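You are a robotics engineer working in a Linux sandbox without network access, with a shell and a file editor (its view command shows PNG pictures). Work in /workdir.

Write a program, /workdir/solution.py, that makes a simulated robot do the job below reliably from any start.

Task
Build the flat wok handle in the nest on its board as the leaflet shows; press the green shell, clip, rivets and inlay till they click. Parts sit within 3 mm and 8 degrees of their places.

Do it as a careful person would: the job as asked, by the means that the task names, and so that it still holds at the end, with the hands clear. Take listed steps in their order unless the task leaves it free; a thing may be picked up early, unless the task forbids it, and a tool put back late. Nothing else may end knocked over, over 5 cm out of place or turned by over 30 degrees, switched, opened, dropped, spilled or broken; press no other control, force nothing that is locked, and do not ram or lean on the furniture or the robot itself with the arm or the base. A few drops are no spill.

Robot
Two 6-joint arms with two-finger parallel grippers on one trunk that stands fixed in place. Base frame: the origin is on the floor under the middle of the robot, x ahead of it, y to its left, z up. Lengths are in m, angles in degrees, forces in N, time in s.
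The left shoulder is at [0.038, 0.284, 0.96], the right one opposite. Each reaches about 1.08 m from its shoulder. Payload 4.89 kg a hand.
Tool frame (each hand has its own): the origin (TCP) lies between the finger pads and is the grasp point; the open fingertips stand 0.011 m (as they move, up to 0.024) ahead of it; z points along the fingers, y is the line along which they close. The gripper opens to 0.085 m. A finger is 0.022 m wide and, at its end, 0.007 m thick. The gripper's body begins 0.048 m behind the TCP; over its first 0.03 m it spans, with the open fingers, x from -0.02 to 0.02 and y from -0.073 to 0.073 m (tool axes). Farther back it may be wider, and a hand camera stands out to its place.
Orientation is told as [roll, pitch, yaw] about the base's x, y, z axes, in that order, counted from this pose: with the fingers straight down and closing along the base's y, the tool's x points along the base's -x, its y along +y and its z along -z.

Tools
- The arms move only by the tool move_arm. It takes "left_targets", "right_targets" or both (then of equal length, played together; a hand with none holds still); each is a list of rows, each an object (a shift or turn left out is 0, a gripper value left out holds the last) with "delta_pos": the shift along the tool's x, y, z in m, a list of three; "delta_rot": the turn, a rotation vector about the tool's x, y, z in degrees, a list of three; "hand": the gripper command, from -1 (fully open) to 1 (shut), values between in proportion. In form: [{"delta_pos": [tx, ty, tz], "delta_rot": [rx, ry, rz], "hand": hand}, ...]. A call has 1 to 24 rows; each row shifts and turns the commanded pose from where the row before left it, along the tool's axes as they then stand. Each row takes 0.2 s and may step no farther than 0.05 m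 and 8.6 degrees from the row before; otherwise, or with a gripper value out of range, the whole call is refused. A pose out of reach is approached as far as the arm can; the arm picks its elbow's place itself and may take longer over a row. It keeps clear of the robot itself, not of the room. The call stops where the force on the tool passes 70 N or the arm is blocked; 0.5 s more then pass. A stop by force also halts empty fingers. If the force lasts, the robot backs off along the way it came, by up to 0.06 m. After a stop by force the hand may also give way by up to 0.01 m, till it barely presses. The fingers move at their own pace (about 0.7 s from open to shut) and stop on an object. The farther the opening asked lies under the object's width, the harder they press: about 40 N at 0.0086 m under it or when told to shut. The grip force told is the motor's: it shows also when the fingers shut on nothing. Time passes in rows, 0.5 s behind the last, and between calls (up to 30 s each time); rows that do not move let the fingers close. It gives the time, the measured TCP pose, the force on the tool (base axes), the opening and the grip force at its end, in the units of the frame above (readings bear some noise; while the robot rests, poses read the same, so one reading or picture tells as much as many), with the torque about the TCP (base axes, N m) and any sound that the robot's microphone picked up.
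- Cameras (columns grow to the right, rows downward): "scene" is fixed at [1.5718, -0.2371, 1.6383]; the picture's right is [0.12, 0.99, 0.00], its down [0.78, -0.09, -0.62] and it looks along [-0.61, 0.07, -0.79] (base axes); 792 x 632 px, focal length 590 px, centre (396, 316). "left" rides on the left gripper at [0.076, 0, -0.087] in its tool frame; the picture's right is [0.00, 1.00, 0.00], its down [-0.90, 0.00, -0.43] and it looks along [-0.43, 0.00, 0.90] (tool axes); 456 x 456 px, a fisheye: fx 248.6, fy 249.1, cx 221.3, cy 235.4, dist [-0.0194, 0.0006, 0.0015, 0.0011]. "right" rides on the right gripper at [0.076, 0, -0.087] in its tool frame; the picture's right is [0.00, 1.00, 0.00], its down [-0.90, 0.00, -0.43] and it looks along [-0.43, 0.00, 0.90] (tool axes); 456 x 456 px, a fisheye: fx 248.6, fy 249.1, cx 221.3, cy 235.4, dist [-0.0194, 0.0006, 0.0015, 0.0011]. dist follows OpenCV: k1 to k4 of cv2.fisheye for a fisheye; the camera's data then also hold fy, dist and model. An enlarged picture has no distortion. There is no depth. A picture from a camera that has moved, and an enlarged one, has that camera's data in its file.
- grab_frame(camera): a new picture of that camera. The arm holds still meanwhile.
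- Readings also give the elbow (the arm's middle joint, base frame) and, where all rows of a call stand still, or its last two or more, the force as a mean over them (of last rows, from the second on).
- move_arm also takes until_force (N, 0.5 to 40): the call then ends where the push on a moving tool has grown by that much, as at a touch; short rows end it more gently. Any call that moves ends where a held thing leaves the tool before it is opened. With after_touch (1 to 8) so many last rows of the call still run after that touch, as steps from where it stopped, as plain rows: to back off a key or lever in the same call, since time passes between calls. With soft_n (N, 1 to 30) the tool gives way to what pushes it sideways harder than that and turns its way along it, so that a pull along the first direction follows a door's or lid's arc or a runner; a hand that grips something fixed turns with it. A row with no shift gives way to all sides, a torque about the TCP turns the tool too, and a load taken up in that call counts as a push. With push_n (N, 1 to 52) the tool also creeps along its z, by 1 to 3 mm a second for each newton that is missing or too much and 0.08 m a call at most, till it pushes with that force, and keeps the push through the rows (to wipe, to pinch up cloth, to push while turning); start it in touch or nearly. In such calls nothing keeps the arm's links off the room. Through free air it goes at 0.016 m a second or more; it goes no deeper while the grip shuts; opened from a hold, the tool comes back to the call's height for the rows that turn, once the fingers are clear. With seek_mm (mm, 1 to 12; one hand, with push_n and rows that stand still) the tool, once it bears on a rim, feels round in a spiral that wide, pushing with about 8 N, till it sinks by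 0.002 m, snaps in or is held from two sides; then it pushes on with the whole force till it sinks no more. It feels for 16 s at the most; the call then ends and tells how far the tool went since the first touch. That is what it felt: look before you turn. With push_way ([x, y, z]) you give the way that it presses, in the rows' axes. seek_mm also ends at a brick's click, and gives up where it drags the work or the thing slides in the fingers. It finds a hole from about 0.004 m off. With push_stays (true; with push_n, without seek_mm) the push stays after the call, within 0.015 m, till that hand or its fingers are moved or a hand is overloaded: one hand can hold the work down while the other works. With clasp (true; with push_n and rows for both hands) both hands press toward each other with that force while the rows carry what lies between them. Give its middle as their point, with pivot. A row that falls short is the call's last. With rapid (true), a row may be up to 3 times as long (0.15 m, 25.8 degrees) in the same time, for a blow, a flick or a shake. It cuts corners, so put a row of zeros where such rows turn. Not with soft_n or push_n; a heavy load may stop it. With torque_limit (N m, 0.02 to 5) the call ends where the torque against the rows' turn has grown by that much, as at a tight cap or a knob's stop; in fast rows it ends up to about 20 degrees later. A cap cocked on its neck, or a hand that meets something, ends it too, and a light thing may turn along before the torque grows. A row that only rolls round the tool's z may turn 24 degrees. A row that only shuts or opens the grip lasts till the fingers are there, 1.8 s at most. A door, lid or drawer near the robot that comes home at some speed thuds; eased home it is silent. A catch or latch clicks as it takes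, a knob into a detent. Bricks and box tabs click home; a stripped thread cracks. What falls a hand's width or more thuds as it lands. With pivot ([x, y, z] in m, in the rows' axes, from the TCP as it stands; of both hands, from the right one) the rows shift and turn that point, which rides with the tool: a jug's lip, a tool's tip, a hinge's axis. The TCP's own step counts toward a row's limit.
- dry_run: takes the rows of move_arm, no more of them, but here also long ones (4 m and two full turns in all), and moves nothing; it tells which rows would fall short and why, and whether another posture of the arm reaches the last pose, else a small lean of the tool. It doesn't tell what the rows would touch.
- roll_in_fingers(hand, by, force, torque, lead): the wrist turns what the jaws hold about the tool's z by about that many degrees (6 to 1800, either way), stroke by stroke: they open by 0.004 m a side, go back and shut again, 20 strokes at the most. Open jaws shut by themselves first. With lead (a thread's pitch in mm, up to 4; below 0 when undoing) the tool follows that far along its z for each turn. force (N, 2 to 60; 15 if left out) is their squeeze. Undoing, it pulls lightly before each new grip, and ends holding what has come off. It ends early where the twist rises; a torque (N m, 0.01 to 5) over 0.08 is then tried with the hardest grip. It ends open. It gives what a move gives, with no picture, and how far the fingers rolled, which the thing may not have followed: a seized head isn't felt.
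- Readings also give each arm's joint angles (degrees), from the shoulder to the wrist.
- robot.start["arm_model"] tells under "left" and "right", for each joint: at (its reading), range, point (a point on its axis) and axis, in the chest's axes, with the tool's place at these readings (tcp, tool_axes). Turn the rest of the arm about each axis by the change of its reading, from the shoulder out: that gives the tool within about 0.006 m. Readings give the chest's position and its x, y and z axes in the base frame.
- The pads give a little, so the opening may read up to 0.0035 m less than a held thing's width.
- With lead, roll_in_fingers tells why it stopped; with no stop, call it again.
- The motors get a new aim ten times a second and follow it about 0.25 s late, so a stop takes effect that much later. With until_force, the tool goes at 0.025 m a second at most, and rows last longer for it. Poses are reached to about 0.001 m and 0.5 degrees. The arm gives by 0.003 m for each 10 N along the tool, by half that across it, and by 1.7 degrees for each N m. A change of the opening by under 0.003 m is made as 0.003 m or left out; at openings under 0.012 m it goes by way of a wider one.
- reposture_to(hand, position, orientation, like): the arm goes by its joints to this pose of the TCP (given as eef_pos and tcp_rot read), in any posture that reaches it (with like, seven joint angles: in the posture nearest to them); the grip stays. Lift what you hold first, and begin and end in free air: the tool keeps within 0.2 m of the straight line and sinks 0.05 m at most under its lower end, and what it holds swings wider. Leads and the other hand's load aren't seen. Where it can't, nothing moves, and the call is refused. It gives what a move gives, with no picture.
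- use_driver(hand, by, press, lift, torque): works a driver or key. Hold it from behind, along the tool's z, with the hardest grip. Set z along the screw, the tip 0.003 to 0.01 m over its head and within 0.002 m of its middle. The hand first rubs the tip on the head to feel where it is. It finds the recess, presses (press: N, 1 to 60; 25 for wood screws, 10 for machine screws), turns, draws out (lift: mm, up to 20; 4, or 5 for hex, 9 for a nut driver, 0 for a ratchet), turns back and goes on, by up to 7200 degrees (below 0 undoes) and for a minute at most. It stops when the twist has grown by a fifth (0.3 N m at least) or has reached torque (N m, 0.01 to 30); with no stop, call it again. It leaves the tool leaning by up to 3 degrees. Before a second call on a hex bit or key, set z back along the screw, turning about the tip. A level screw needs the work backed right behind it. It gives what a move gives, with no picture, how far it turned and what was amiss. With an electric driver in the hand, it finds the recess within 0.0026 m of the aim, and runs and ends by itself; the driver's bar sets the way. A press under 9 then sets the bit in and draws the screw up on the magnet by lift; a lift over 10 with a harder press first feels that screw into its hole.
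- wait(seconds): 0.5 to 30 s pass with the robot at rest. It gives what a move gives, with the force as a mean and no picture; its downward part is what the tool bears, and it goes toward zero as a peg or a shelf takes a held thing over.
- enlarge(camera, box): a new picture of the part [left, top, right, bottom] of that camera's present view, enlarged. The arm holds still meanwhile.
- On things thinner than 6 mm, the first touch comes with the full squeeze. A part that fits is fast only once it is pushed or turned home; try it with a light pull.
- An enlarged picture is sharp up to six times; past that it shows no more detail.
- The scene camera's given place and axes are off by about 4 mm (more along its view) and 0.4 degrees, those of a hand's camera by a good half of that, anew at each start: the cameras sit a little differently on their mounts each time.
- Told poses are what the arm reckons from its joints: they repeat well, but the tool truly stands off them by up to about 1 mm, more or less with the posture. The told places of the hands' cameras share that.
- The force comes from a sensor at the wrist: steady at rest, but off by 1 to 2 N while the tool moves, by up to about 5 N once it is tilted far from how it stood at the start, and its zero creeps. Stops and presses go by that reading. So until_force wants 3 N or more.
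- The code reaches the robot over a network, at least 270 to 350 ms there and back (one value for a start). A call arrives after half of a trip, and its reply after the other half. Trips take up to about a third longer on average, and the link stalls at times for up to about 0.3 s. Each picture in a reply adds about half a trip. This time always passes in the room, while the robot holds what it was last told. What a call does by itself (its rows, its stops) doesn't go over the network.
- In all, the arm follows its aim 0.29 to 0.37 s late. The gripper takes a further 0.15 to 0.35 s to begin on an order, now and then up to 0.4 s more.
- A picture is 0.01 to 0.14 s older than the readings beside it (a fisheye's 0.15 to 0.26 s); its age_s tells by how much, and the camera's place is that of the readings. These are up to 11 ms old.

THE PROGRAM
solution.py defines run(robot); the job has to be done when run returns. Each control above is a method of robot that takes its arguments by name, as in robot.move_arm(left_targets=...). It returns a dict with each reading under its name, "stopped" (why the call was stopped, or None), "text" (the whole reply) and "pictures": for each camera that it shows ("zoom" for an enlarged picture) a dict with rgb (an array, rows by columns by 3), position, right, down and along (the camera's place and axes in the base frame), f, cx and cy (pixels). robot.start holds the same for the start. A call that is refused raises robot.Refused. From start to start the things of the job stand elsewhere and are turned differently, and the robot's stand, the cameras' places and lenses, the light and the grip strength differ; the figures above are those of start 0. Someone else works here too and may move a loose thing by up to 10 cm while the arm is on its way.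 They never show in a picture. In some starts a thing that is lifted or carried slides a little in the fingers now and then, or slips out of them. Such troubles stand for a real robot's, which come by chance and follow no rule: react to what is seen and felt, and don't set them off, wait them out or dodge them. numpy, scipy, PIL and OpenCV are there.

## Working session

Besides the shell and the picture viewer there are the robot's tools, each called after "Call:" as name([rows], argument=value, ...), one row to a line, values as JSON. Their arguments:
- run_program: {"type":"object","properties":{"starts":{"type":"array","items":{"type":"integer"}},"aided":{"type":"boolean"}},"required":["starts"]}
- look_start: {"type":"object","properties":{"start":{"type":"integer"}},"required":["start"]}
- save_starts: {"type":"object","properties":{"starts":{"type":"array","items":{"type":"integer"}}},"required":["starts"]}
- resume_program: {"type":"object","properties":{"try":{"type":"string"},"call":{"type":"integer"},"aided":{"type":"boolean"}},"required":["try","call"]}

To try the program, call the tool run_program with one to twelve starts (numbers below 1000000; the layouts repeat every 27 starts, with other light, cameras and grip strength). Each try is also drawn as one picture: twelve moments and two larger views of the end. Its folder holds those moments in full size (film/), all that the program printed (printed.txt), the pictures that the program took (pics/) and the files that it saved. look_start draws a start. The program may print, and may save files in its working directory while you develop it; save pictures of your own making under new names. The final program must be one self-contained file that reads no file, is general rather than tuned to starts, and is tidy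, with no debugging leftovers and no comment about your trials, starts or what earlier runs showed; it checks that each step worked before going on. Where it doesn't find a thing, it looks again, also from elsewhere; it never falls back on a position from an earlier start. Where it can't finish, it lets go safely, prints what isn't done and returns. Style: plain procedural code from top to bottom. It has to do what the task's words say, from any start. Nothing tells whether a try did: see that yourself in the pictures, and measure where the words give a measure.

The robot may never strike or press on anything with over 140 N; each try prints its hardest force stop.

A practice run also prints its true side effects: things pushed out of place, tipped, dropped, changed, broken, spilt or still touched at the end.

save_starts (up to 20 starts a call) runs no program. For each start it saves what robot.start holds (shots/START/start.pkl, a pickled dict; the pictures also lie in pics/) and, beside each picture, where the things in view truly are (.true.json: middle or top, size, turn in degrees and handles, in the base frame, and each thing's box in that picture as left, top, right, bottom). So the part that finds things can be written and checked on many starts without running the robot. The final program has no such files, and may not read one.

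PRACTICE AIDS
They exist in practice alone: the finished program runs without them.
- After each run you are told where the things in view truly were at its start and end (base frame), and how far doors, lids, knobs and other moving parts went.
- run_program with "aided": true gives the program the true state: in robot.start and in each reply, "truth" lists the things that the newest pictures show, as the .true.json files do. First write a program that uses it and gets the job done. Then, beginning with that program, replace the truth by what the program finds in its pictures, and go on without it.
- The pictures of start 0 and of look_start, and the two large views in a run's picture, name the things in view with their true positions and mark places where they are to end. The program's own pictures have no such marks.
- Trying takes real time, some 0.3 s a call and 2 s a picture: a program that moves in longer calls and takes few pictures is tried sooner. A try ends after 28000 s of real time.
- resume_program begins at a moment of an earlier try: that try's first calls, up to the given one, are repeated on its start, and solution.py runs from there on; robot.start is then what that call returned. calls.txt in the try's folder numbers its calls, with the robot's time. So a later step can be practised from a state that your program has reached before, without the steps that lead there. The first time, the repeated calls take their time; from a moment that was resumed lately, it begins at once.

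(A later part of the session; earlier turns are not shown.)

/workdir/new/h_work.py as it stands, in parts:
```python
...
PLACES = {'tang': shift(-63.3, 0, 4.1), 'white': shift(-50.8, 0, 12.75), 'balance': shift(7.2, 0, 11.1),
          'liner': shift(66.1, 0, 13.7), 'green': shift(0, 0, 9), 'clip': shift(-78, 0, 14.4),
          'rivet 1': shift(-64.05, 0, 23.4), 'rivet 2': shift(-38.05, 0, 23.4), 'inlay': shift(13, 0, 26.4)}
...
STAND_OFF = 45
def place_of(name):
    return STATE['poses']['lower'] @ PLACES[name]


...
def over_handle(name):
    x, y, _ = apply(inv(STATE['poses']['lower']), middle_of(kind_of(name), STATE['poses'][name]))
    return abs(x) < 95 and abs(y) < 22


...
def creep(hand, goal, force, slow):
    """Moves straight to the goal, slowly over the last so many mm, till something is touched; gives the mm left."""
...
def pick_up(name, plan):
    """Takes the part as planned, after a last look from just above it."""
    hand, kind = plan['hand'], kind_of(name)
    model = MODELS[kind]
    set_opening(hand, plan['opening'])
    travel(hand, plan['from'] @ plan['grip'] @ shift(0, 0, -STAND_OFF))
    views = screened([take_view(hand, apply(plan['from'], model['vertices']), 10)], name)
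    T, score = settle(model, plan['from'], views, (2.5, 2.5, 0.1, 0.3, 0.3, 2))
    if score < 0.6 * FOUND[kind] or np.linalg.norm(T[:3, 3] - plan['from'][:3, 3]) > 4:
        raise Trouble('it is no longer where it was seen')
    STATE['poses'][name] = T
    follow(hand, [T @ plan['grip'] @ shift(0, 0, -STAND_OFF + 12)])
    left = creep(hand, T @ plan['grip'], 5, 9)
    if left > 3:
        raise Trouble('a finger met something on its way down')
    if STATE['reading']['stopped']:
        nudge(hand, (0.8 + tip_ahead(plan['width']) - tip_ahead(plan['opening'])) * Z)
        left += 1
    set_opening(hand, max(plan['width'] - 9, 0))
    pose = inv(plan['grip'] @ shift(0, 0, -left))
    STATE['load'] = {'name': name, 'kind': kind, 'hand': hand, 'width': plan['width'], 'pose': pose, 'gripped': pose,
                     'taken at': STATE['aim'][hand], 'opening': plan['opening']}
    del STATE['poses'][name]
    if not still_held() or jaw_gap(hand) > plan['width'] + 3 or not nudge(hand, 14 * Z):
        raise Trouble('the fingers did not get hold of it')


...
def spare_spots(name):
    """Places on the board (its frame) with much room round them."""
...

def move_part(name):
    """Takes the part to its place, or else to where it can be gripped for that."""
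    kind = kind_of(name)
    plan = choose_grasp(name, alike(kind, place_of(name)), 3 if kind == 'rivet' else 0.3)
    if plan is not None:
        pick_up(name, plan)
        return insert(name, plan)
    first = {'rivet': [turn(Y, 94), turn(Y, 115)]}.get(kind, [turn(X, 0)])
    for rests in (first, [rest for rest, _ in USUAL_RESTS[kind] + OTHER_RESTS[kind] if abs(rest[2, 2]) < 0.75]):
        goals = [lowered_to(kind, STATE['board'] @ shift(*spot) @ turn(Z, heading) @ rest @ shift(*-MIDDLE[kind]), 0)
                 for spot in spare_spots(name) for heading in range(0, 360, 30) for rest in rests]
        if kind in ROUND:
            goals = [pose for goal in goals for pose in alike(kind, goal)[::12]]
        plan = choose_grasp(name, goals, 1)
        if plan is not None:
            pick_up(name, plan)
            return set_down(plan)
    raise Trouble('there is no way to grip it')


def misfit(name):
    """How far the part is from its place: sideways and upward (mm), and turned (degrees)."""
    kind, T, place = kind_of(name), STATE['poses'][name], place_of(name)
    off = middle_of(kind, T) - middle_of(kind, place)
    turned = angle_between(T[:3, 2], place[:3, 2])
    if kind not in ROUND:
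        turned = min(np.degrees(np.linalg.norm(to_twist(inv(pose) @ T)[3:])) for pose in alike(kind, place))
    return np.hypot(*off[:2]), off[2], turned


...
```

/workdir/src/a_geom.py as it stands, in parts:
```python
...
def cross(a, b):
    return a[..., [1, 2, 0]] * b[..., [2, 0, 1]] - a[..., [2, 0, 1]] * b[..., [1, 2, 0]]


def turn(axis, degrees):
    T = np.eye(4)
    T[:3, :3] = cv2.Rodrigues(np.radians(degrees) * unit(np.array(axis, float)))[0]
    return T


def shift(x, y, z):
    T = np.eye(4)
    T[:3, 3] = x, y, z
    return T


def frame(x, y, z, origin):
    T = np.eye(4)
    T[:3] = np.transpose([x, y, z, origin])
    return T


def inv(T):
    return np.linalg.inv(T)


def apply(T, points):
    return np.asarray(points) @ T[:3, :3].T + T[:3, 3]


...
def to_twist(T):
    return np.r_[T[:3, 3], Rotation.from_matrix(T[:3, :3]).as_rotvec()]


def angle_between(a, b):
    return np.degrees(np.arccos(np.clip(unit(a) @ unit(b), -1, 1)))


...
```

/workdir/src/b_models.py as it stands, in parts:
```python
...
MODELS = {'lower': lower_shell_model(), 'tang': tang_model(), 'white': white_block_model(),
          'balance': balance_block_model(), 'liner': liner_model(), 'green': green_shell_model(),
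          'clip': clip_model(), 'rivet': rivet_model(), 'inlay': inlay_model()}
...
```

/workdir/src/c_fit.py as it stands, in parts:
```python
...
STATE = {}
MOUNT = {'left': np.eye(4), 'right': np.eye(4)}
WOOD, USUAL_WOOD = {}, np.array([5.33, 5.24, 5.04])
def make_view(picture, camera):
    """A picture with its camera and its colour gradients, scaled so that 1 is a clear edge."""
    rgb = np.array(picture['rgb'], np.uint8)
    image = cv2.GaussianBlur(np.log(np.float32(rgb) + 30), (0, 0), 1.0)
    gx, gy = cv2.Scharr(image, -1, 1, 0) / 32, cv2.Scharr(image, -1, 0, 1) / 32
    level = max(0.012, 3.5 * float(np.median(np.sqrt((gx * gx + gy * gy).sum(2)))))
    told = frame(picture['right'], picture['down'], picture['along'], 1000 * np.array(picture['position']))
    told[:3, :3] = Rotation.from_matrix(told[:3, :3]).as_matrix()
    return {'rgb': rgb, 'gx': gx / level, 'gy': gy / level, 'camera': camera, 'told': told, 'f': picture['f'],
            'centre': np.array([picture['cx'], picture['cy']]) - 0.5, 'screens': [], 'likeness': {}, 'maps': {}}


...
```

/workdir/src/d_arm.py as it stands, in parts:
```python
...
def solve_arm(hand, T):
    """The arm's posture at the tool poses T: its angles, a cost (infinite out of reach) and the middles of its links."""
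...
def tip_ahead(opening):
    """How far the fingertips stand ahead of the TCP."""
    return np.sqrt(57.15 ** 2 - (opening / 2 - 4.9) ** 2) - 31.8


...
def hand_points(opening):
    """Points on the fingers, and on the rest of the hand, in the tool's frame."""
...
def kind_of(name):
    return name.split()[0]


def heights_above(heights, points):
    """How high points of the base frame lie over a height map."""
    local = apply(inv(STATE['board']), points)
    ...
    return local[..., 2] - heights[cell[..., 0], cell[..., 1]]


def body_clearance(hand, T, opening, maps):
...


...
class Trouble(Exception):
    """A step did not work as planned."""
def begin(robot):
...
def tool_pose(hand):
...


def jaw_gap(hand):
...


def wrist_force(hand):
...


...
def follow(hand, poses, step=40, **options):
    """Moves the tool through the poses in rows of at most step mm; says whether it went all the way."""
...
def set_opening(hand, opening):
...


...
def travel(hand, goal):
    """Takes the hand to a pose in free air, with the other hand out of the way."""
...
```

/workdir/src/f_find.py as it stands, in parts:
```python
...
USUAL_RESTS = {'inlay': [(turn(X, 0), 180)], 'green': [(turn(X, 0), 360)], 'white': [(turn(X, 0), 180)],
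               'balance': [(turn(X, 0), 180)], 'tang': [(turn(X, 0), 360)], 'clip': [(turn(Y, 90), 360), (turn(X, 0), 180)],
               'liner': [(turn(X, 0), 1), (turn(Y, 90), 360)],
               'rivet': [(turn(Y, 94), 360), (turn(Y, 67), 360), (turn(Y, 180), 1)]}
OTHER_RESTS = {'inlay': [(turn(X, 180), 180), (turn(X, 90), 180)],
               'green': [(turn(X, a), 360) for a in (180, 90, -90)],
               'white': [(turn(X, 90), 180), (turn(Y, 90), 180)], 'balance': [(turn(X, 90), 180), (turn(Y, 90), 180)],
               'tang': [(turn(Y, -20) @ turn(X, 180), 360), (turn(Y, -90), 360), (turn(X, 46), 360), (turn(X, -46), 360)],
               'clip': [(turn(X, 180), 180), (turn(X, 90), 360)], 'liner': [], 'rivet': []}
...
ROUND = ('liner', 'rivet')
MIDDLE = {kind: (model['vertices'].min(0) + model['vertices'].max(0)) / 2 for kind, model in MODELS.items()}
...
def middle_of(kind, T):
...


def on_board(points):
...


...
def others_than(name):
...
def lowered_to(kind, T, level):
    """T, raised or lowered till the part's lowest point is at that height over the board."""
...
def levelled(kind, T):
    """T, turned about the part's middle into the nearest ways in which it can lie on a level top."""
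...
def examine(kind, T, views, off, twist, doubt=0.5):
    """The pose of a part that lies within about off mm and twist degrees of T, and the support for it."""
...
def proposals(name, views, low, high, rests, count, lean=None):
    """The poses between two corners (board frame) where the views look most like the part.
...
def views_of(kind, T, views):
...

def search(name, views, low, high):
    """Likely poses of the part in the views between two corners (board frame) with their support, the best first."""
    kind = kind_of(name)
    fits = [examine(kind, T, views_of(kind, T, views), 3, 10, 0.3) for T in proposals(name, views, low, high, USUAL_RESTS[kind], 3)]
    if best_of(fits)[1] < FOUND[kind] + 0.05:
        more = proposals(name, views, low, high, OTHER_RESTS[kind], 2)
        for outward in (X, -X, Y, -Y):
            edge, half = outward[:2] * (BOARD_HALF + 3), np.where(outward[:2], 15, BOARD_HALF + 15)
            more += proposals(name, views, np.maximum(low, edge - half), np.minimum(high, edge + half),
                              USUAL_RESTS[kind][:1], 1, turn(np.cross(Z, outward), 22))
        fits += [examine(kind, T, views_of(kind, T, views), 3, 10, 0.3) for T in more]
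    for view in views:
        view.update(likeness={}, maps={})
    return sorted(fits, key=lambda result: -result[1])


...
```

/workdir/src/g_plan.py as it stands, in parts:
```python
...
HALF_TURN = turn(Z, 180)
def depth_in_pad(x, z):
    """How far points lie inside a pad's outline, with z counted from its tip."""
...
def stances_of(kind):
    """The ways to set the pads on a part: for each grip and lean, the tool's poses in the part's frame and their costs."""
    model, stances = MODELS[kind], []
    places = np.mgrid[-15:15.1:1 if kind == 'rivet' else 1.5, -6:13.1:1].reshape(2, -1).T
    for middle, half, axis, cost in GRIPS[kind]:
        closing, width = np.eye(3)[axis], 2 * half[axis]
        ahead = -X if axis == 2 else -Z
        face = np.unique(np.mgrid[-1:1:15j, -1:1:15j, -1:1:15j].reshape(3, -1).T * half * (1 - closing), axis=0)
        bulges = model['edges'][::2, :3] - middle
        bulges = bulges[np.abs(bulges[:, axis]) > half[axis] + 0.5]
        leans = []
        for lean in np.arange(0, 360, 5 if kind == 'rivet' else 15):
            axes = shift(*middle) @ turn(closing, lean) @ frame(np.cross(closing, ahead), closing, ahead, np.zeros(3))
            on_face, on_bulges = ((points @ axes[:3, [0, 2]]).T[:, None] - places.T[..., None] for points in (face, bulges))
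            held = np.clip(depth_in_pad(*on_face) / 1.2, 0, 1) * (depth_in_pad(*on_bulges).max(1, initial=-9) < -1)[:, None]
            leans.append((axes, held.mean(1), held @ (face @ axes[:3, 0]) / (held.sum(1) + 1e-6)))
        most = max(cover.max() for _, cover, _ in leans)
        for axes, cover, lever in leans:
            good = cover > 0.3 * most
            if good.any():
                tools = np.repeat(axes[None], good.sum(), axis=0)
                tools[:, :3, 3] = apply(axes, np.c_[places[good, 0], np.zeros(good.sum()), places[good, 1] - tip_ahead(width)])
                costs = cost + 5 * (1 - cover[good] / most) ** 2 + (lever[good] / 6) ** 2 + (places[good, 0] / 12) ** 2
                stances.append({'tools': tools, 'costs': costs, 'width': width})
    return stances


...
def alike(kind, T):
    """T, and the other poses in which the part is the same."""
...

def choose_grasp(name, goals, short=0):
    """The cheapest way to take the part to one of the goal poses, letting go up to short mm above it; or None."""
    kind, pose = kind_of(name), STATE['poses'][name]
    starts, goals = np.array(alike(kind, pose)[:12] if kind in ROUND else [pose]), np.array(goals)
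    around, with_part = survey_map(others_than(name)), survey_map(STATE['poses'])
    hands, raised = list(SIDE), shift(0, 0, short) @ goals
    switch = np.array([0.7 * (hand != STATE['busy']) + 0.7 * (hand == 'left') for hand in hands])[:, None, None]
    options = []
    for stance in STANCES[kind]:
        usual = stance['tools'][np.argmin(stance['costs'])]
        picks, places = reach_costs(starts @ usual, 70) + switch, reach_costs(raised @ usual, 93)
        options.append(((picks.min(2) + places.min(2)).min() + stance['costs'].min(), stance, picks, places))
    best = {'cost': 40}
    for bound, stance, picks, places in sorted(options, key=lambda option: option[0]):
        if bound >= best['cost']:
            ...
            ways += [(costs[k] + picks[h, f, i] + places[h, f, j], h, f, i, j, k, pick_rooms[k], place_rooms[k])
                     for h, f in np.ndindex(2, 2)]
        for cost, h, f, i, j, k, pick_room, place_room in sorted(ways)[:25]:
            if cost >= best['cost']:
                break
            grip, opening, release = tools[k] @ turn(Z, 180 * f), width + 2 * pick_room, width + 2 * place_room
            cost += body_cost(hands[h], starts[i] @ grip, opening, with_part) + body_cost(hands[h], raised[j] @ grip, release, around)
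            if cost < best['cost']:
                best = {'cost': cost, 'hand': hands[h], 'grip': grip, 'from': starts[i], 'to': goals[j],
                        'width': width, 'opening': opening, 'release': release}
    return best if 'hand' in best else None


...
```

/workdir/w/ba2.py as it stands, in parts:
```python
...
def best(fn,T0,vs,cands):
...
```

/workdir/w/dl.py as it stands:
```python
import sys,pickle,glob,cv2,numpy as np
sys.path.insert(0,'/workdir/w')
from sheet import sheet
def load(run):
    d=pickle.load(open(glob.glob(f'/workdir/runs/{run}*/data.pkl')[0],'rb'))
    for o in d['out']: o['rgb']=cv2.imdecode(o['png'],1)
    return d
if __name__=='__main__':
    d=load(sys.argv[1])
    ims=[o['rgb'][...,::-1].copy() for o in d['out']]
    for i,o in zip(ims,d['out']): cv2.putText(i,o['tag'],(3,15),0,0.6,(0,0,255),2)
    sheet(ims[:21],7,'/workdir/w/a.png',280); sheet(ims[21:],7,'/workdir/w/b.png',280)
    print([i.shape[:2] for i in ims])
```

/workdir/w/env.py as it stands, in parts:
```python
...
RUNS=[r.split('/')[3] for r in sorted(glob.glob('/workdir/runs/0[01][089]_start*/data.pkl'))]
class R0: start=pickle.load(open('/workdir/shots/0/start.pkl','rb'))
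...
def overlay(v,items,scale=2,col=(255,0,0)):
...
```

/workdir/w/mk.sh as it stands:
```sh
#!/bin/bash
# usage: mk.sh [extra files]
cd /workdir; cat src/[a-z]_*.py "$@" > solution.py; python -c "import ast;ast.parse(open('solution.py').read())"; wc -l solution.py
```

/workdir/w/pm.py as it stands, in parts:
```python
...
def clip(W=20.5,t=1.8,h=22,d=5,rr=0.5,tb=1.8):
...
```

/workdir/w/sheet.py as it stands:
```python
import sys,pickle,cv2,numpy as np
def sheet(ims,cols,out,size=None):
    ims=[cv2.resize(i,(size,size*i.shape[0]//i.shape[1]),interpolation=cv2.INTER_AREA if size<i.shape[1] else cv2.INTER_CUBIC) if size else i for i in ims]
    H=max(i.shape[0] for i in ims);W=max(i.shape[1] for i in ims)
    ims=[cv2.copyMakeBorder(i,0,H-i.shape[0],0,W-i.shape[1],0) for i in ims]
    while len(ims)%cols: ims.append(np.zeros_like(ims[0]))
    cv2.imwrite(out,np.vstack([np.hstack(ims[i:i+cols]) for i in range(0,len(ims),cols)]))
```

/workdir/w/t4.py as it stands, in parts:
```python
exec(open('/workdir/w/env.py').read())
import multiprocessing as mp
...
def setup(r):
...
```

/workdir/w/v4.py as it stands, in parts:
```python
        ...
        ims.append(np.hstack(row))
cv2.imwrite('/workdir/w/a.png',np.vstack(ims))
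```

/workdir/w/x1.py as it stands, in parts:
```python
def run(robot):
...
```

```bash
cd /workdir; mv new/h_work.py src/; python - <<'E'
def sub(f,a,b):
    s=open(f).read(); assert s.count(a)==1,(f,a,s.count(a)); open(f,'w').write(s.replace(a,b))
sub('src/f_find.py','''def search(name, views, low, high):''','''def fits_from(name, starts, views):
    """The poses that the views bear out near the starts, with their support, but for those where another part is."""
    kind, taken = kind_of(name), [middle_of(kind_of(other), T) for other, T in others_than(name).items()]
    fits = [examine(kind, T, views_of(kind, T, views), 3, 10, 0.3) for T in starts]
    return [(T, score) for T, score in fits if np.linalg.norm(taken - middle_of(kind, T), axis=1).min() > 9]


def search(name, views, low, high):''')
sub('src/f_find.py',"fits = [examine(kind, T, views_of(kind, T, views), 3, 10, 0.3) for T in proposals(name, views, low, high, USUAL_RESTS[kind], 3)]","fits = fits_from(name, proposals(name, views, low, high, USUAL_RESTS[kind], 3), views)")
sub('src/f_find.py',"fits += [examine(kind, T, views_of(kind, T, views), 3, 10, 0.3) for T in more]","fits += fits_from(name, more, views)")
E
cat > w/t9.py <<'E'
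exec(open('/workdir/w/t4.py').read().split('def work')[0])
P=pickle.load(open('/workdir/w/poses2.pkl','rb'))
def desc(p):
    a,b=p['from']@p['grip'],p['to']@p['grip']
    return f"{p['hand'][0]}{p['cost']:.0f} w{p['width']:.0f}+{(p['opening']-p['width'])/2:.0f}/{(p['release']-p['width'])/2:.0f} {angle_between(a[:3,2],-Z):.0f}>{angle_between(b[:3,2],-Z):.0f}"
def work(r):
    d=setup(r); STATE['poses']=dict(P[r]); STATE['busy']='right'; log=[]; t0=time.time()
    global pick_up,insert,set_down
    def pick_up(name,p): log[-1]+=' '+desc(p); STATE['busy']=p['hand']; STATE['n']=name
    def insert(name,p): STATE['poses'][name]=p['to']; log[-1]+='.'
    def set_down(p):
        k=kind_of(STATE['n']); STATE['poses'][STATE['n']]=lowered_to(k,levelled(k,p['to'])[0],0)
    for name in PLACES:
        log.append(name[:2]); t=time.time()
        try:
            for i in range(4):
                move_part(name)
                if log[-1][-1]=='.': break
            else: log[-1]+='!!LOOP'
        except Trouble as e: log[-1]+=' !!NONE'; STATE['poses'][name]=place_of(name)
        if time.time()-t>3: log[-1]+=f'({time.time()-t:.0f}s)'
    print(r[9:],'|'.join(log),round(time.time()-t0),flush=True)
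if __name__=='__main__':
  with mp.Pool(2) as p: p.map(work,[r for r in RUNS if len(sys.argv)<2 or r[9:] in sys.argv],1)
E
time python w/t9.py
```

```text
27 ta r1 w2+7/7 0>0.|wh r2 w23+7/7 0>0.|ba r3 w27+7/7 0>0.|li r1 w15+7/7 0>0.|gr r2 w36+7/7 15>15.|cl r7 w41+7/7 49>30.|ri r1 w12+7/7 1>1 r8 w12+7/7 9>85.(11s)|ri r0 w12+7/7 6>6 r9 w12+7/2 14>80.(5s)|in r8 w70+7/2 0>0. 21
9 ta r1 w2+7/7 0>0.|wh r4 w48+7/4 22>15.|ba r7 w27+4/7 3>0.|li r1 w15+7/7 15>15.|gr l11 w36+7/7 45>45.|cl r2 w41+7/7 0>0 r1 w41+7/7 0>0 r1 w41+7/7 0>0 r1 w41+7/7 0>0!!LOOP(9s)|ri r7 w12+7/7 14>80.(4s)|ri r0 w12+7/7 1>1 r9 w12+7/2 14>80.(11s)|in r8 w70+7/2 0>0. 28
28 ta r1 w2+7/7 0>0.|wh r3 w23+7/7 14>0.|ba r4 w27+7/7 0>0.|li r3 w15+7/7 30>30.|gr r10 w36+7/7 15>15.|cl r6 w41+7/7 30>60 r2 w41+7/7 0>0.|ri r9 w12+4/7 14>80.(5s)|ri r8 w12+7/4 14>80.(3s)|in r8 w70+7/2 0>0. 14
38 ta r1 w2+7/7 18>15.|wh r5 w23+7/7 0>0.|ba r3 w27+7/7 2>0.|li r1 w15+7/7 0>0.|gr r2 w36+7/7 15>15.|cl r8 w41+7/7 60>30.|ri r7 w12+7/4 28>70.(4s)|ri r10 w12+4/4 19>75.(5s)|in r8 w70+7/2 0>0. 14
43 ta l2 w2+7/7 0>0.|wh r3 w23+7/7 0>0.|ba r3 w27+7/7 0>0.|li r1 w15+7/7 15>15.|gr l5 w36+7/7 30>30.|cl r7 w41+7/7 45>45 r2 w41+7/7 0>0.|ri r9 w12+7/7 14>80.(4s)|ri r8 w12+7/4 14>80.(4s)|in r8 w70+7/2 0>0. 13
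47 ta r1 w2+7/7 0>0.|wh r2 w23+7/7 0>0.|ba r3 w27+7/7 0>0.|li r1 w15+7/7 0>0.|gr r2 w36+7/7 0>0.|cl r3 w41+7/7 20>15 r6 w41+7/7 30>60 r2 w41+7/7 0>0.(4s)|ri r9 w12+7/7 11>85.(4s)|ri r3 w12+7/7 52>15 r9 w12+7/2 14>80.(11s)|in r8 w70+7/2 0>0. 24
52 ta r1 w2+7/7 0>0.|wh r2 w23+7/7 0>0.|ba r3 w27+7/7 0>0.|li r6 w15+7/7 60>30.|gr r2 w36+7/7 0>0.|cl r8 w41+7/7 60>30.|ri r8 w12+7/7 14>80.(5s)|ri r0 w12+7/7 1>1 r9 w12+7/4 14>80.(10s)|in r8 w70+7/2 0>0. 19
31 ta r1 w2+7/7 0>0.|wh r2 w23+7/7 0>0.|ba r4 w27+7/7 20>30 r3 w27+7/7 0>0.|li r1 w15+7/7 0>0.|gr r2 w36+7/7 0>0.|cl r6 w41+7/7 30>60 r2 w41+7/7 0>0.|ri r8 w12+7/4 19>75.(4s)|ri r3 w12+7/7 12>55.(4s)|in r8 w70+7/2 0>0. 15
32 ta r1 w2+7/7 0>0.|wh r3 w48+7/4 29>0.|ba r3 w27+7/7 23>0.|li r1 w15+7/7 15>15.|gr r7 w36+7/7 45>45 r2 w36+7/7 0>0.|cl r6 w41+7/7 30>60 r2 w41+7/7 0>0.|ri r0 w12+7/7 1>1 r8 w12+7/7 9>85.(8s)|ri r0 w12+7/7 11>10 r9 w12+7/2 14>80.(5s)|in r8 w70+7/2 0>0. 19
29 ta r1 w2+7/7 0>0.|wh r2 w23+7/7 0>0.|ba r6 w27+7/7 25>0.|li r1 w15+7/7 0>0.|gr r3 w36+7/7 15>15.|cl r6 w41+7/7 45>45 r2 w41+7/7 0>0.|ri r8 w12+7/7 14>80.(3s)|ri !!NONE(45s)|in r8 w70+7/2 0>0. 52
33 ta r1 w2+7/7 0>0.|wh r3 w48+7/4 19>15.|ba r3 w27+7/7 0>0.|li r1 w15+7/7 0>0.|gr r3 w36+7/7 15>15.|cl r1 w41+7/7 0>0 r6 w41+7/7 30>60 r2 w41+7/7 0>0.(4s)|ri r11 w12+7/7 19>75.(4s)|ri r0 w12+7/7 6>6 r8 w12+7/4 14>80.(8s)|in r8 w70+7/2 0>0. 19
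34 ta r1 w2+7/7 0>0.|wh r3 w23+7/7 0>0.|ba r12 w27+2/7 25>0.|li r1 w15+7/7 0>0.|gr r5 w36+7/7 30>30.|cl l8 w41+7/7 30>60 r2 w41+7/7 0>0.|ri r11 w12+4/7 9>85.(4s)|ri r0 w12+7/7 1>1 r9 w12+7/4 14>80.(8s)|in r8 w70+7/2 0>0. 17
35 ta r1 w2+7/7 0>0.|wh r2 w23+7/7 0>0.|ba r3 w27+7/7 0>0.|li r1 w15+7/7 0>0.|gr r2 w36+7/7 0>0.|cl r6 w2+7/7 15>15 r7 w41+7/7 30>60 r2 w41+7/7 0>0.(4s)|ri r6 w12+7/7 53>15.(5s)|ri r8 w12+7/4 19>75.(4s)|in r8 w70+7/2 0>0. 16
40 ta r1 w2+7/7 0>0.|wh r2 w23+7/7 0>0.|ba r3 w27+7/7 0>0.|li r1 w15+7/7 15>15.|gr r3 w36+7/7 15>15.|cl r7 w41+7/7 48>30.|ri r8 w12+7/4 19>75.(5s)|ri r4 w12+7/7 15>1 r9 w12+7/2 14>80.(9s)|in r8 w70+7/2 0>0. 17
42 ta r1 w2+7/7 0>0.|wh r2 w23+7/7 0>0.|ba r3 w27+7/7 14>0.|li r1 w15+7/7 0>0.|gr r2 w36+7/7 15>15.|cl r8 w41+7/7 60>30.|ri r3 w12+7/7 17>50.(3s)|ri r8 w12+7/4 14>80.(4s)|in r8 w70+7/2 0>0. 12
37 ta r1 w2+7/7 0>0.|wh r2 w23+7/7 0>0.|ba r3 w27+7/7 0>0.|li r1 w15+7/7 0>0.|gr r2 w36+7/7 0>0.|cl r2 w41+7/7 0>0 r6 w41+7/7 30>60 r2 w41+7/7 0>0.(4s)|ri r9 w7+7/7 11>10 r8 w12+7/7 9>85.(24s)|ri r3 w12+7/7 12>55.|in r8 w70+7/2 0>0. 34
45 ta r1 w2+7/7 0>0.|wh r2 w23+7/7 0>0.|ba r3 w27+7/7 1>0.|li r1 w15+7/7 0>0.|gr r2 w36+7/7 15>15.|cl r3 w41+7/7 0>0 r6 w41+7/7 30>60 r2 w41+7/7 0>0.(4s)|ri r8 w12+7/4 19>75.(3s)|ri r9 w12+7/4 9>85.(4s)|in r8 w70+7/2 0>0. 14
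49 ta r1 w2+7/7 0>0.|wh r2 w23+7/7 0>0.|ba r3 w27+7/7 0>0.|li r1 w15+7/7 0>0.|gr r3 w36+7/7 15>15.|cl r8 w41+7/7 61>60 r2 w41+7/7 0>0.|ri r6 w12+7/7 53>15.(5s)|ri r8 w12+7/4 14>80.(4s)|in r8 w70+7/2 0>0. 13
51 ta r1 w2+7/7 0>0.|wh r3 w48+7/4 0>0.|ba r3 w27+7/7 3>0.|li r1 w15+7/7 0>0.|gr r2 w36+7/7 0>0.|cl r2 w41+7/7 0>0 r6 w41+7/7 30>60 r2 w41+7/7 0>0.(4s)|ri r8 w12+7/7 14>80.(3s)|ri r9 w12+7/4 14>80.|in r8 w70+7/2 0>0. 13
real	3m22.127s
user	6m12.734s
sys	0m2.219s
```

```bash
cd /workdir; python - <<'E'
def sub(f,a,b):
    s=open(f).read(); assert s.count(a)==1,(f,a,s.count(a)); open(f,'w').write(s.replace(a,b))
sub('src/g_plan.py',"most = max(cover.max() for _, cover, _ in leans)","most = leans[0][1].max()")
sub('src/g_plan.py',"5 * (1 - cover[good] / most) ** 2","5 * np.maximum(1 - cover[good] / most, 0) ** 2")
E
cat > w/t10.py <<'E'
exec(open('/workdir/w/t4.py').read().split('def work')[0])
P=pickle.load(open('/workdir/w/poses2.pkl','rb'))
r='009_start27'; setup(r); STATE['poses']=dict(P[r]); STATE['busy']='right'
for n in list(PLACES)[:6]: STATE['poses'][n]=place_of(n)
name='rivet 1'; T=STATE['poses'][name]; print(T, on_board(T[:3,3]))
b0=body_cost
def body_cost(hand,T,o,m):
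    c=b0(hand,T,o,m); a=solve_arm(hand,T)
    print(hand,T[:3,2],a['angles'],round(float(a['cost']),1),'roomy',round(float(heights_above(m['roomy'],apply(T,hand_points(o)[1])).min()),1),'body',round(float(body_clearance(hand,T,o,m)),1),round(float(c),1)); return c
import cProfile,pstats
cProfile.run("p=choose_grasp(name,alike('rivet',place_of(name)),3)",'/tmp/p'); pstats.Stats('/tmp/p').sort_stats('tottime').print_stats(6)
E
python w/t10.py > w/o.txt; wc -l w/o.txt; head -30 w/o.txt; tail -14 w/o.txt | cut -c1-150
```

```text
20 w/o.txt
[[  -0.02   -0.97    0.23  732.69]
 [  -0.07    0.23    0.97 -132.05]
 [  -1.     -0.     -0.07  765.39]
 [   0.      0.      0.      1.  ]] [ 17.15 -85.81   6.39]
Fri Dec 25 09:07:42 2026    /tmp/p

         363208 function calls in 4.648 seconds

   Ordered by: internal time
   List reduced from 150 to 6 due to restriction <6>

   ncalls  tottime  percall  cumtime  percall filename:lineno(function)
      678    2.399    0.004    3.384    0.005 /workdir/src/g_plan.py:67(finger_costs)
     2034    0.314    0.000    0.900    0.000 /workdir/src/g_plan.py:72(<genexpr>)
    10242    0.310    0.000    0.310    0.000 {method 'reduce' of 'numpy.ufunc' objects}
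     1356    0.288    0.000    0.288    0.000 {method 'take' of 'numpy.ndarray' objects}
        6    0.259    0.043    0.259    0.043 {dilate}
      796    0.188    0.000    0.578    0.001 /workdir/src/d_arm.py:11(solve_arm)


         363208 function calls in 4.648 seconds

   Ordered by: internal time
   List reduced from 150 to 6 due to restriction <6>

   ncalls  tottime  percall  cumtime  percall filename:lineno(function)
      678    2.399    0.004    3.384    0.005 /workdir/src/g_plan.py:67(finger_costs)
     2034    0.314    0.000    0.900    0.000 /workdir/src/g_plan.py:72(<genexpr>)
    10242    0.310    0.000    0.310    0.000 {method 'reduce' of 'numpy.ufunc' objects}
     1356    0.288    0.000    0.288    0.000 {method 'take' of 'numpy.ndarray' objects}
        6    0.259    0.043    0.259    0.043 {dilate}
      796    0.188    0.000    0.578    0.001 /workdir/src/d_arm.py:11(solve_arm)

/workdir/src/g_plan.py:48: RuntimeWarning: divide by zero encountered in divide
  costs = cost + 5 * np.maximum(1 - cover[good] / most, 0) ** 2 + (lever[good] / 6) ** 2 + (places[good, 0] / 12) ** 2
```

```bash
cd /workdir; python - <<'E'
def sub(f,a,b):
    s=open(f).read(); assert s.count(a)==1,(f,a,s.count(a)); open(f,'w').write(s.replace(a,b))
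s=open('src/g_plan.py').read()
a=s.index('        leans = []'); b=s.index('    return stances')
s=s[:a]+'''        full = 11 / max(half @ np.abs(np.cross(closing, ahead)), 11)
        for lean in np.arange(0, 360, 5 if kind == 'rivet' else 15):
            axes = shift(*middle) @ turn(closing, lean) @ frame(np.cross(closing, ahead), closing, ahead, np.zeros(3))
            on_face, on_bulges = ((points @ axes[:3, [0, 2]]).T[:, None] - places.T[..., None] for points in (face, bulges))
            held = np.clip(depth_in_pad(*on_face) / 1.2, 0, 1)
            good = (held.mean(1) > 0.3 * full) & (depth_in_pad(*on_bulges).max(1, initial=-9) < -1)
            if good.any():
                held, (slide, depth) = held[good], places[good].T
                tools = np.repeat(axes[None], len(held), axis=0)
                tools[:, :3, 3] = apply(axes, np.c_[slide, 0 * slide, depth - tip_ahead(width)])
                lever = held @ (face @ axes[:3, 0]) / held.sum(1)
                costs = cost + 5 * np.maximum(1 - held.mean(1) / full, 0) ** 2 + (lever / 6) ** 2 + (slide / 12) ** 2
                stances.append({'tools': tools, 'costs': costs, 'width': width})
'''+s[b:]
open('src/g_plan.py','w').write(s)
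sub('src/g_plan.py','''def choose_grasp(name, goals, short=0):
    """The cheapest way to take the part to one of the goal poses, letting go up to short mm above it; or None."""
    kind, pose = kind_of(name), STATE['poses'][name]
    starts, goals = np.array(alike(kind, pose)[:12] if kind in ROUND else [pose]), np.array(goals)
''','''def choose_grasp(name, goals, short, aside=0):
    """The cheapest way to take the part to one of the goal poses, letting go up to short mm above it; or None.

    With aside, the fingers come down so many mm off the part's middle, and push it clear as they close.
    """
    kind, pose = kind_of(name), STATE['poses'][name]
    starts, goals = np.array(alike(kind, pose)[:12] if kind in ROUND else [pose]), np.array(goals)
    if aside:
        starts = np.array([start @ shift(0, s * aside, 0) for start in starts for s in (1, -1)])
''')
s=open('src/h_work.py').read()
a=s.index('def move_part'); b=s.index('def misfit')
s=s[:a]+'''def spare_poses(name):
    """Lists of poses on the board from which the part is easier to grip, the best list first."""
    kind, spots = kind_of(name), spare_spots(name)
    sideways = [rest for rest, _ in USUAL_RESTS[kind] + OTHER_RESTS[kind] if abs(rest[2, 2]) < 0.75]
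    upright, lying = ([lowered_to(kind, STATE['board'] @ shift(*spot) @ turn(Z, heading) @ rest @ shift(*-MIDDLE[kind]), 0)
                       for spot in spots for heading in range(0, 360, 30) for rest in rests]
                      for rests in ([np.eye(4)], sideways + [turn(Y, 115)] * (kind == 'rivet')))
    if kind in ROUND:
        lying += [T @ HALF_TURN for T in lying]
    handy = [T for T in lying if angle_between(T[:3, 2] * [1, 1, 0], -X) < 62]
    return [handy, lying] if kind == 'rivet' else [upright, handy, lying]


def move_part(name):
    """Takes the part to its place, or else to where it can be gripped for that."""
    kind = kind_of(name)
    for aside in (0, 3.7 if kind in ROUND else 1.2):
        plan = choose_grasp(name, alike(kind, place_of(name)), 3 if kind == 'rivet' else 0.3, aside)
        if plan is not None:
            pick_up(name, plan)
            return insert(name, plan)
        for goals in spare_poses(name):
            plan = choose_grasp(name, goals, 1, aside)
            if plan is not None:
                pick_up(name, plan)
                return set_down(plan)
    raise Trouble('there is no way to grip it')


'''+s[b:]
open('src/h_work.py','w').write(s)
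sub('src/g_plan.py',"'grip': grip, 'from': starts[i], 'to': goals[j],","'grip': grip, 'to': goals[j], 'from': spins[i],\n                        'aside': inv(spins[i]) @ starts[i],")
sub('src/g_plan.py','''    starts, goals = np.array(alike(kind, pose)[:12] if kind in ROUND else [pose]), np.array(goals)
    if aside:
        starts = np.array([start @ shift(0, s * aside, 0) for start in starts for s in (1, -1)])
''','''    ways_in = list(product(alike(kind, pose)[:12] if kind in ROUND else [pose], {aside, -aside}))
    spins, starts = np.array([(T, T @ shift(0, off, 0)) for T, off in ways_in]).swapaxes(0, 1)
    goals = np.array(goals)
''')
sub('src/h_work.py',"    model = MODELS[kind]\n    set_opening(hand, plan['opening'])\n    travel(hand, plan['from'] @ plan['grip'] @","    model, grip = MODELS[kind], plan['aside'] @ plan['grip']\n    set_opening(hand, plan['opening'])\n    travel(hand, plan['from'] @ grip @")
sub('src/h_work.py',"follow(hand, [T @ plan['grip'] @ shift(0, 0, -STAND_OFF + 12)])\n    left = creep(hand, T @ plan['grip'], 5, 9)","follow(hand, [T @ grip @ shift(0, 0, -STAND_OFF + 12)])\n    left = creep(hand, T @ grip, 5, 9)")
E
cat > w/dbg.py <<'E'


# ---- development hooks
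import pickle as _pk, time as _tm, re as _re, resource as _rs, traceback as _tb
np.set_printoptions(precision=2, suppress=True, linewidth=200)
cv2.setNumThreads(1)
_V, _t0 = [], _tm.time()
def _log(*a): print('[%4.0f %4.0f %3.0f v%d]' % (STATE['reading']['clock'], _tm.time() - _t0, _tm.process_time(), len(_V)), *a, flush=True)
def _f(v): return '(' + ' '.join('%.1f' % x for x in np.ravel(v)) + ')'
def _tw(T):
    t = to_twist(T); return _f(t[:3]) + _f(np.degrees(t[3:]))
def _wrap(name, after=None, before=None):
    old = globals()[name]
    def new(*a, **k):
        s = before(*a, **k) if before else None
        r = old(*a, **k)
        if after: after(r, s, *a, **k)
        return r
    globals()[name] = new
def _snap(): return {'poses': dict(STATE['poses']), 'load': STATE['load'] and dict(STATE['load']), 'aim': dict(STATE['aim']), 'done': list(STATE['done'])}
def _view(v, s, hand, *a):
    _V.append({'png': cv2.imencode('.png', v['rgb'])[1], **{k: v[k] for k in ('camera', 'told', 'f', 'centre', 'screens')}, 'by': _tb.extract_stack()[-3].name, 'before': _snap(), 'fits': [], 'gap': jaw_gap(hand)})
    v['id'] = len(_V) - 1
_wrap('take_view', _view)
def _settled(r, s, model, T, views, *a, **k):
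    kind = [n for n, m in MODELS.items() if m is model]
    for v in views:
        if kind and 'id' in v: _V[v['id']]['fits'].append((kind[0], r[0], r[1]))
_wrap('settle', _settled)
_wrap('adjust_mount', lambda r, s, hand, *a: _log('mount', hand, _tw(MOUNT[hand]), 'shell', _f(r[0][:3, 3]), 'score %.2f' % r[1]))
_wrap('survey', lambda r, s, n: _log('survey', {k: _f(on_board(T[:3, 3])) for k, T in STATE['poses'].items()}))
def _best(kind, first): return max([f[2] for v in _V[first:] for f in v['fits'] if f[0] == kind] + [0])
_wrap('confirm', lambda r, s, n: _log('confirm', n, r, '%.2f' % _best(kind_of(n), s), ('misfit ' + _f(misfit(n)) + _f(apply(inv(place_of(n)), STATE['poses'][n][:3, 3]))) if over_handle(n) else _f(on_board(middle_of(kind_of(n), STATE['poses'][n]))) + ' tilt %.0f' % angle_between(STATE['poses'][n][:3, 2], Z)), lambda n: len(_V))
_wrap('choose_grasp', lambda p, s, n, g, *a: _log('plan', n, len(g), a, p and '%s cost %.1f w %.0f+%.1f/%.1f lean %.0f>%.0f grip %s' % (p['hand'], p['cost'], p['width'], (p['opening'] - p['width']) / 2, (p['release'] - p['width']) / 2, angle_between((p['from'] @ p['grip'])[:3, 2], -Z), angle_between((p['to'] @ p['grip'])[:3, 2], -Z), _f(inv(p['grip'])[:3, 3]))))
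_wrap('creep', lambda r, s, hand, *a: _log('  creep left %.1f' % r, 'F', _f(wrist_force(hand)), 'gap %.1f' % jaw_gap(hand)))
_wrap('pick_up', lambda r, s, n, p: _log('  picked gap %.1f' % jaw_gap(p['hand']), 'seen %.2f' % _V[-1]['fits'][-1][2], 'off', _f(_V[-1]['fits'][-1][1][:3, 3] - p['from'][:3, 3])))
_wrap('refit_load', lambda r, s, v: _log('  load', _f([f[2] * 10 for f in _V[-1]['fits'][-2:]]), 'moved', _f(STATE['load']['pose'][:3, 3] - s[:3, 3]), _f(np.degrees(to_twist(STATE['load']['pose'] @ inv(s))[3:])), 'SLID' * (STATE['load']['gripped'] is not s)), lambda v: STATE['load']['gripped'])
_wrap('refit_handle', lambda r, s, v: _log('  handle %.2f' % _V[-1]['fits'][-1][2], _f(apply(inv(s), STATE['poses']['lower'][:3, 3])[:2]), '%.2f' % np.degrees(to_twist(inv(s) @ STATE['poses']['lower'])[5])), lambda v: STATE['poses']['lower'])
_wrap('press', lambda r, s, n: _log('press', n, r))
_known = _re.compile(r'^(clock|left|right|chest)')
def _sent(r, s, hand, rows, **o):
    extra = [l for l in r['text'].split('\n') if l and not _known.match(l)]
    if r['stopped'] or extra: _log('    >', {k: v for k, v in o.items()}, r['stopped'], [l[:200] for l in extra if l != r['stopped']], 'F', _f(wrist_force(hand)))
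    elif 'push_n' in o: _log('    push', o, _f(tool_pose(hand)[:3, 3]), 'F', _f(wrist_force(hand)))
_wrap('send', _sent)
_wrap('fit_part', lambda r, s, n: _log('DONE', n))
_run = run
def run(robot):
    try: _run(robot)
    finally:
        _pk.dump({'V': _V, 'mount': MOUNT, 'wood': WOOD, 'board': STATE['board'], 'end': _snap()}, open('dbg.pkl', 'wb'))
        _log('end', 'done', len(STATE['done']), 'rss', _rs.getrusage(0).ru_maxrss // 1024)
E
cat > w/show.py <<'E'
exec(open('/workdir/w/env.py').read())
def dbg(run):
    global D
    D=pickle.load(open(glob.glob(f'/workdir/runs/{run}*/dbg.pkl')[0],'rb')); begin(R0)
    MOUNT.update(D['mount']); WOOD.update(D['wood']); STATE['board']=D['board']; return D
def V(i):
    o=D['V'][i]; t=o['told']
    v=make_view({'rgb':cv2.imdecode(o['png'],1),'right':t[:3,0],'down':t[:3,1],'along':t[:3,2],'position':t[:3,3]/1000,'f':o['f'],'cx':o['centre'][0]+.5,'cy':o['centre'][1]+.5},o['camera'])
    v['screens']=o['screens']; return v
def restore(i):
    b=D['V'][i]['before']; STATE.update(poses=dict(b['poses']),load=b['load'] and dict(b['load']),aim=dict(b['aim']),done=list(b['done']))
if __name__=='__main__':
    dbg(sys.argv[1]); ids=[]
    for a in sys.argv[2].split(','):
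        ids+=range(int(a.split('-')[0]),int(a.split('-')[-1])+1)
    size=int(sys.argv[3]) if len(sys.argv)>3 else 390; raw=len(sys.argv)>4
    ims=[]
    for i in ids:
        if i>=len(D['V']): break
        o=D['V'][i]; best={}
        for k,T,s in o['fits']:
            if s>best.get(k,(0,-1))[1]: best[k]=(T,s)
        im=overlay(V(i),[] if raw else [(k,T) for k,(T,s) in best.items()],1.5 if size<500 else 2)
        cv2.putText(im,f"{i} {o['by']} "+' '.join(f'{k[:2]}{s:.2f}' for k,(T,s) in best.items()),(4,26),0,.9,(255,0,0),2); ims.append(im)
    sheet(ims,max(1,min(len(ids),1600//size)),'/workdir/w/a.png',size)
E
python w/t9.py 9 29 27 33; w/mk.sh w/dbg.py
```

```text
27 ta r0 w2+7/7 0>0.|wh r1 w23+7/7 0>0.|ba r2 w27+7/7 0>0.|li r1 w15+7/7 0>0.|gr r1 w36+7/7 15>15.|cl r7 w41+7/7 49>30.|ri r1 w12+7/7 1>1 r8 w12+7/7 14>80.(10s)|ri r0 w12+7/7 6>6 r8 w12+7/4 19>75.(4s)|in r2 w24+7/7 0>0. 17
9 ta r0 w2+7/7 0>0.|wh r4 w48+7/4 22>15.|ba r6 w27+4/7 3>0.|li r1 w15+7/7 15>15.|gr l10 w36+7/7 45>45.|cl r2 w41+7/7 0>0 r6 w41+7/7 45>45 r2 w41+7/7 0>0.(4s)|ri r8 w12+7/7 14>80.(4s)|ri r0 w12+7/7 1>1 r9 w12+7/2 14>80.(8s)|in r3 w24+7/7 0>0. 19
33 ta r0 w2+7/7 0>0.|wh r3 w48+7/4 19>15.|ba r2 w27+7/7 0>0.|li r1 w15+7/7 0>0.|gr r2 w36+7/7 15>15.|cl r1 w41+7/7 0>0 r8 w41+7/7 60>30.|ri r11 w12+7/7 19>75.(4s)|ri r0 w12+7/7 6>6 r8 w12+7/4 14>80.(8s)|in r2 w24+7/7 0>0. 18
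29 ta r0 w2+7/7 0>0.|wh r1 w23+7/7 0>0.|ba r4 w27+7/7 25>0.|li r1 w15+7/7 0>0.|gr r2 w36+7/7 15>15.|cl r6 w41+7/7 45>45 r2 w41+7/7 0>0.|ri r8 w12+7/7 14>80.(4s)|ri r11 w12+3/3 54>15.(47s)|in r2 w24+7/7 0>0. 56
1693 solution.py
```

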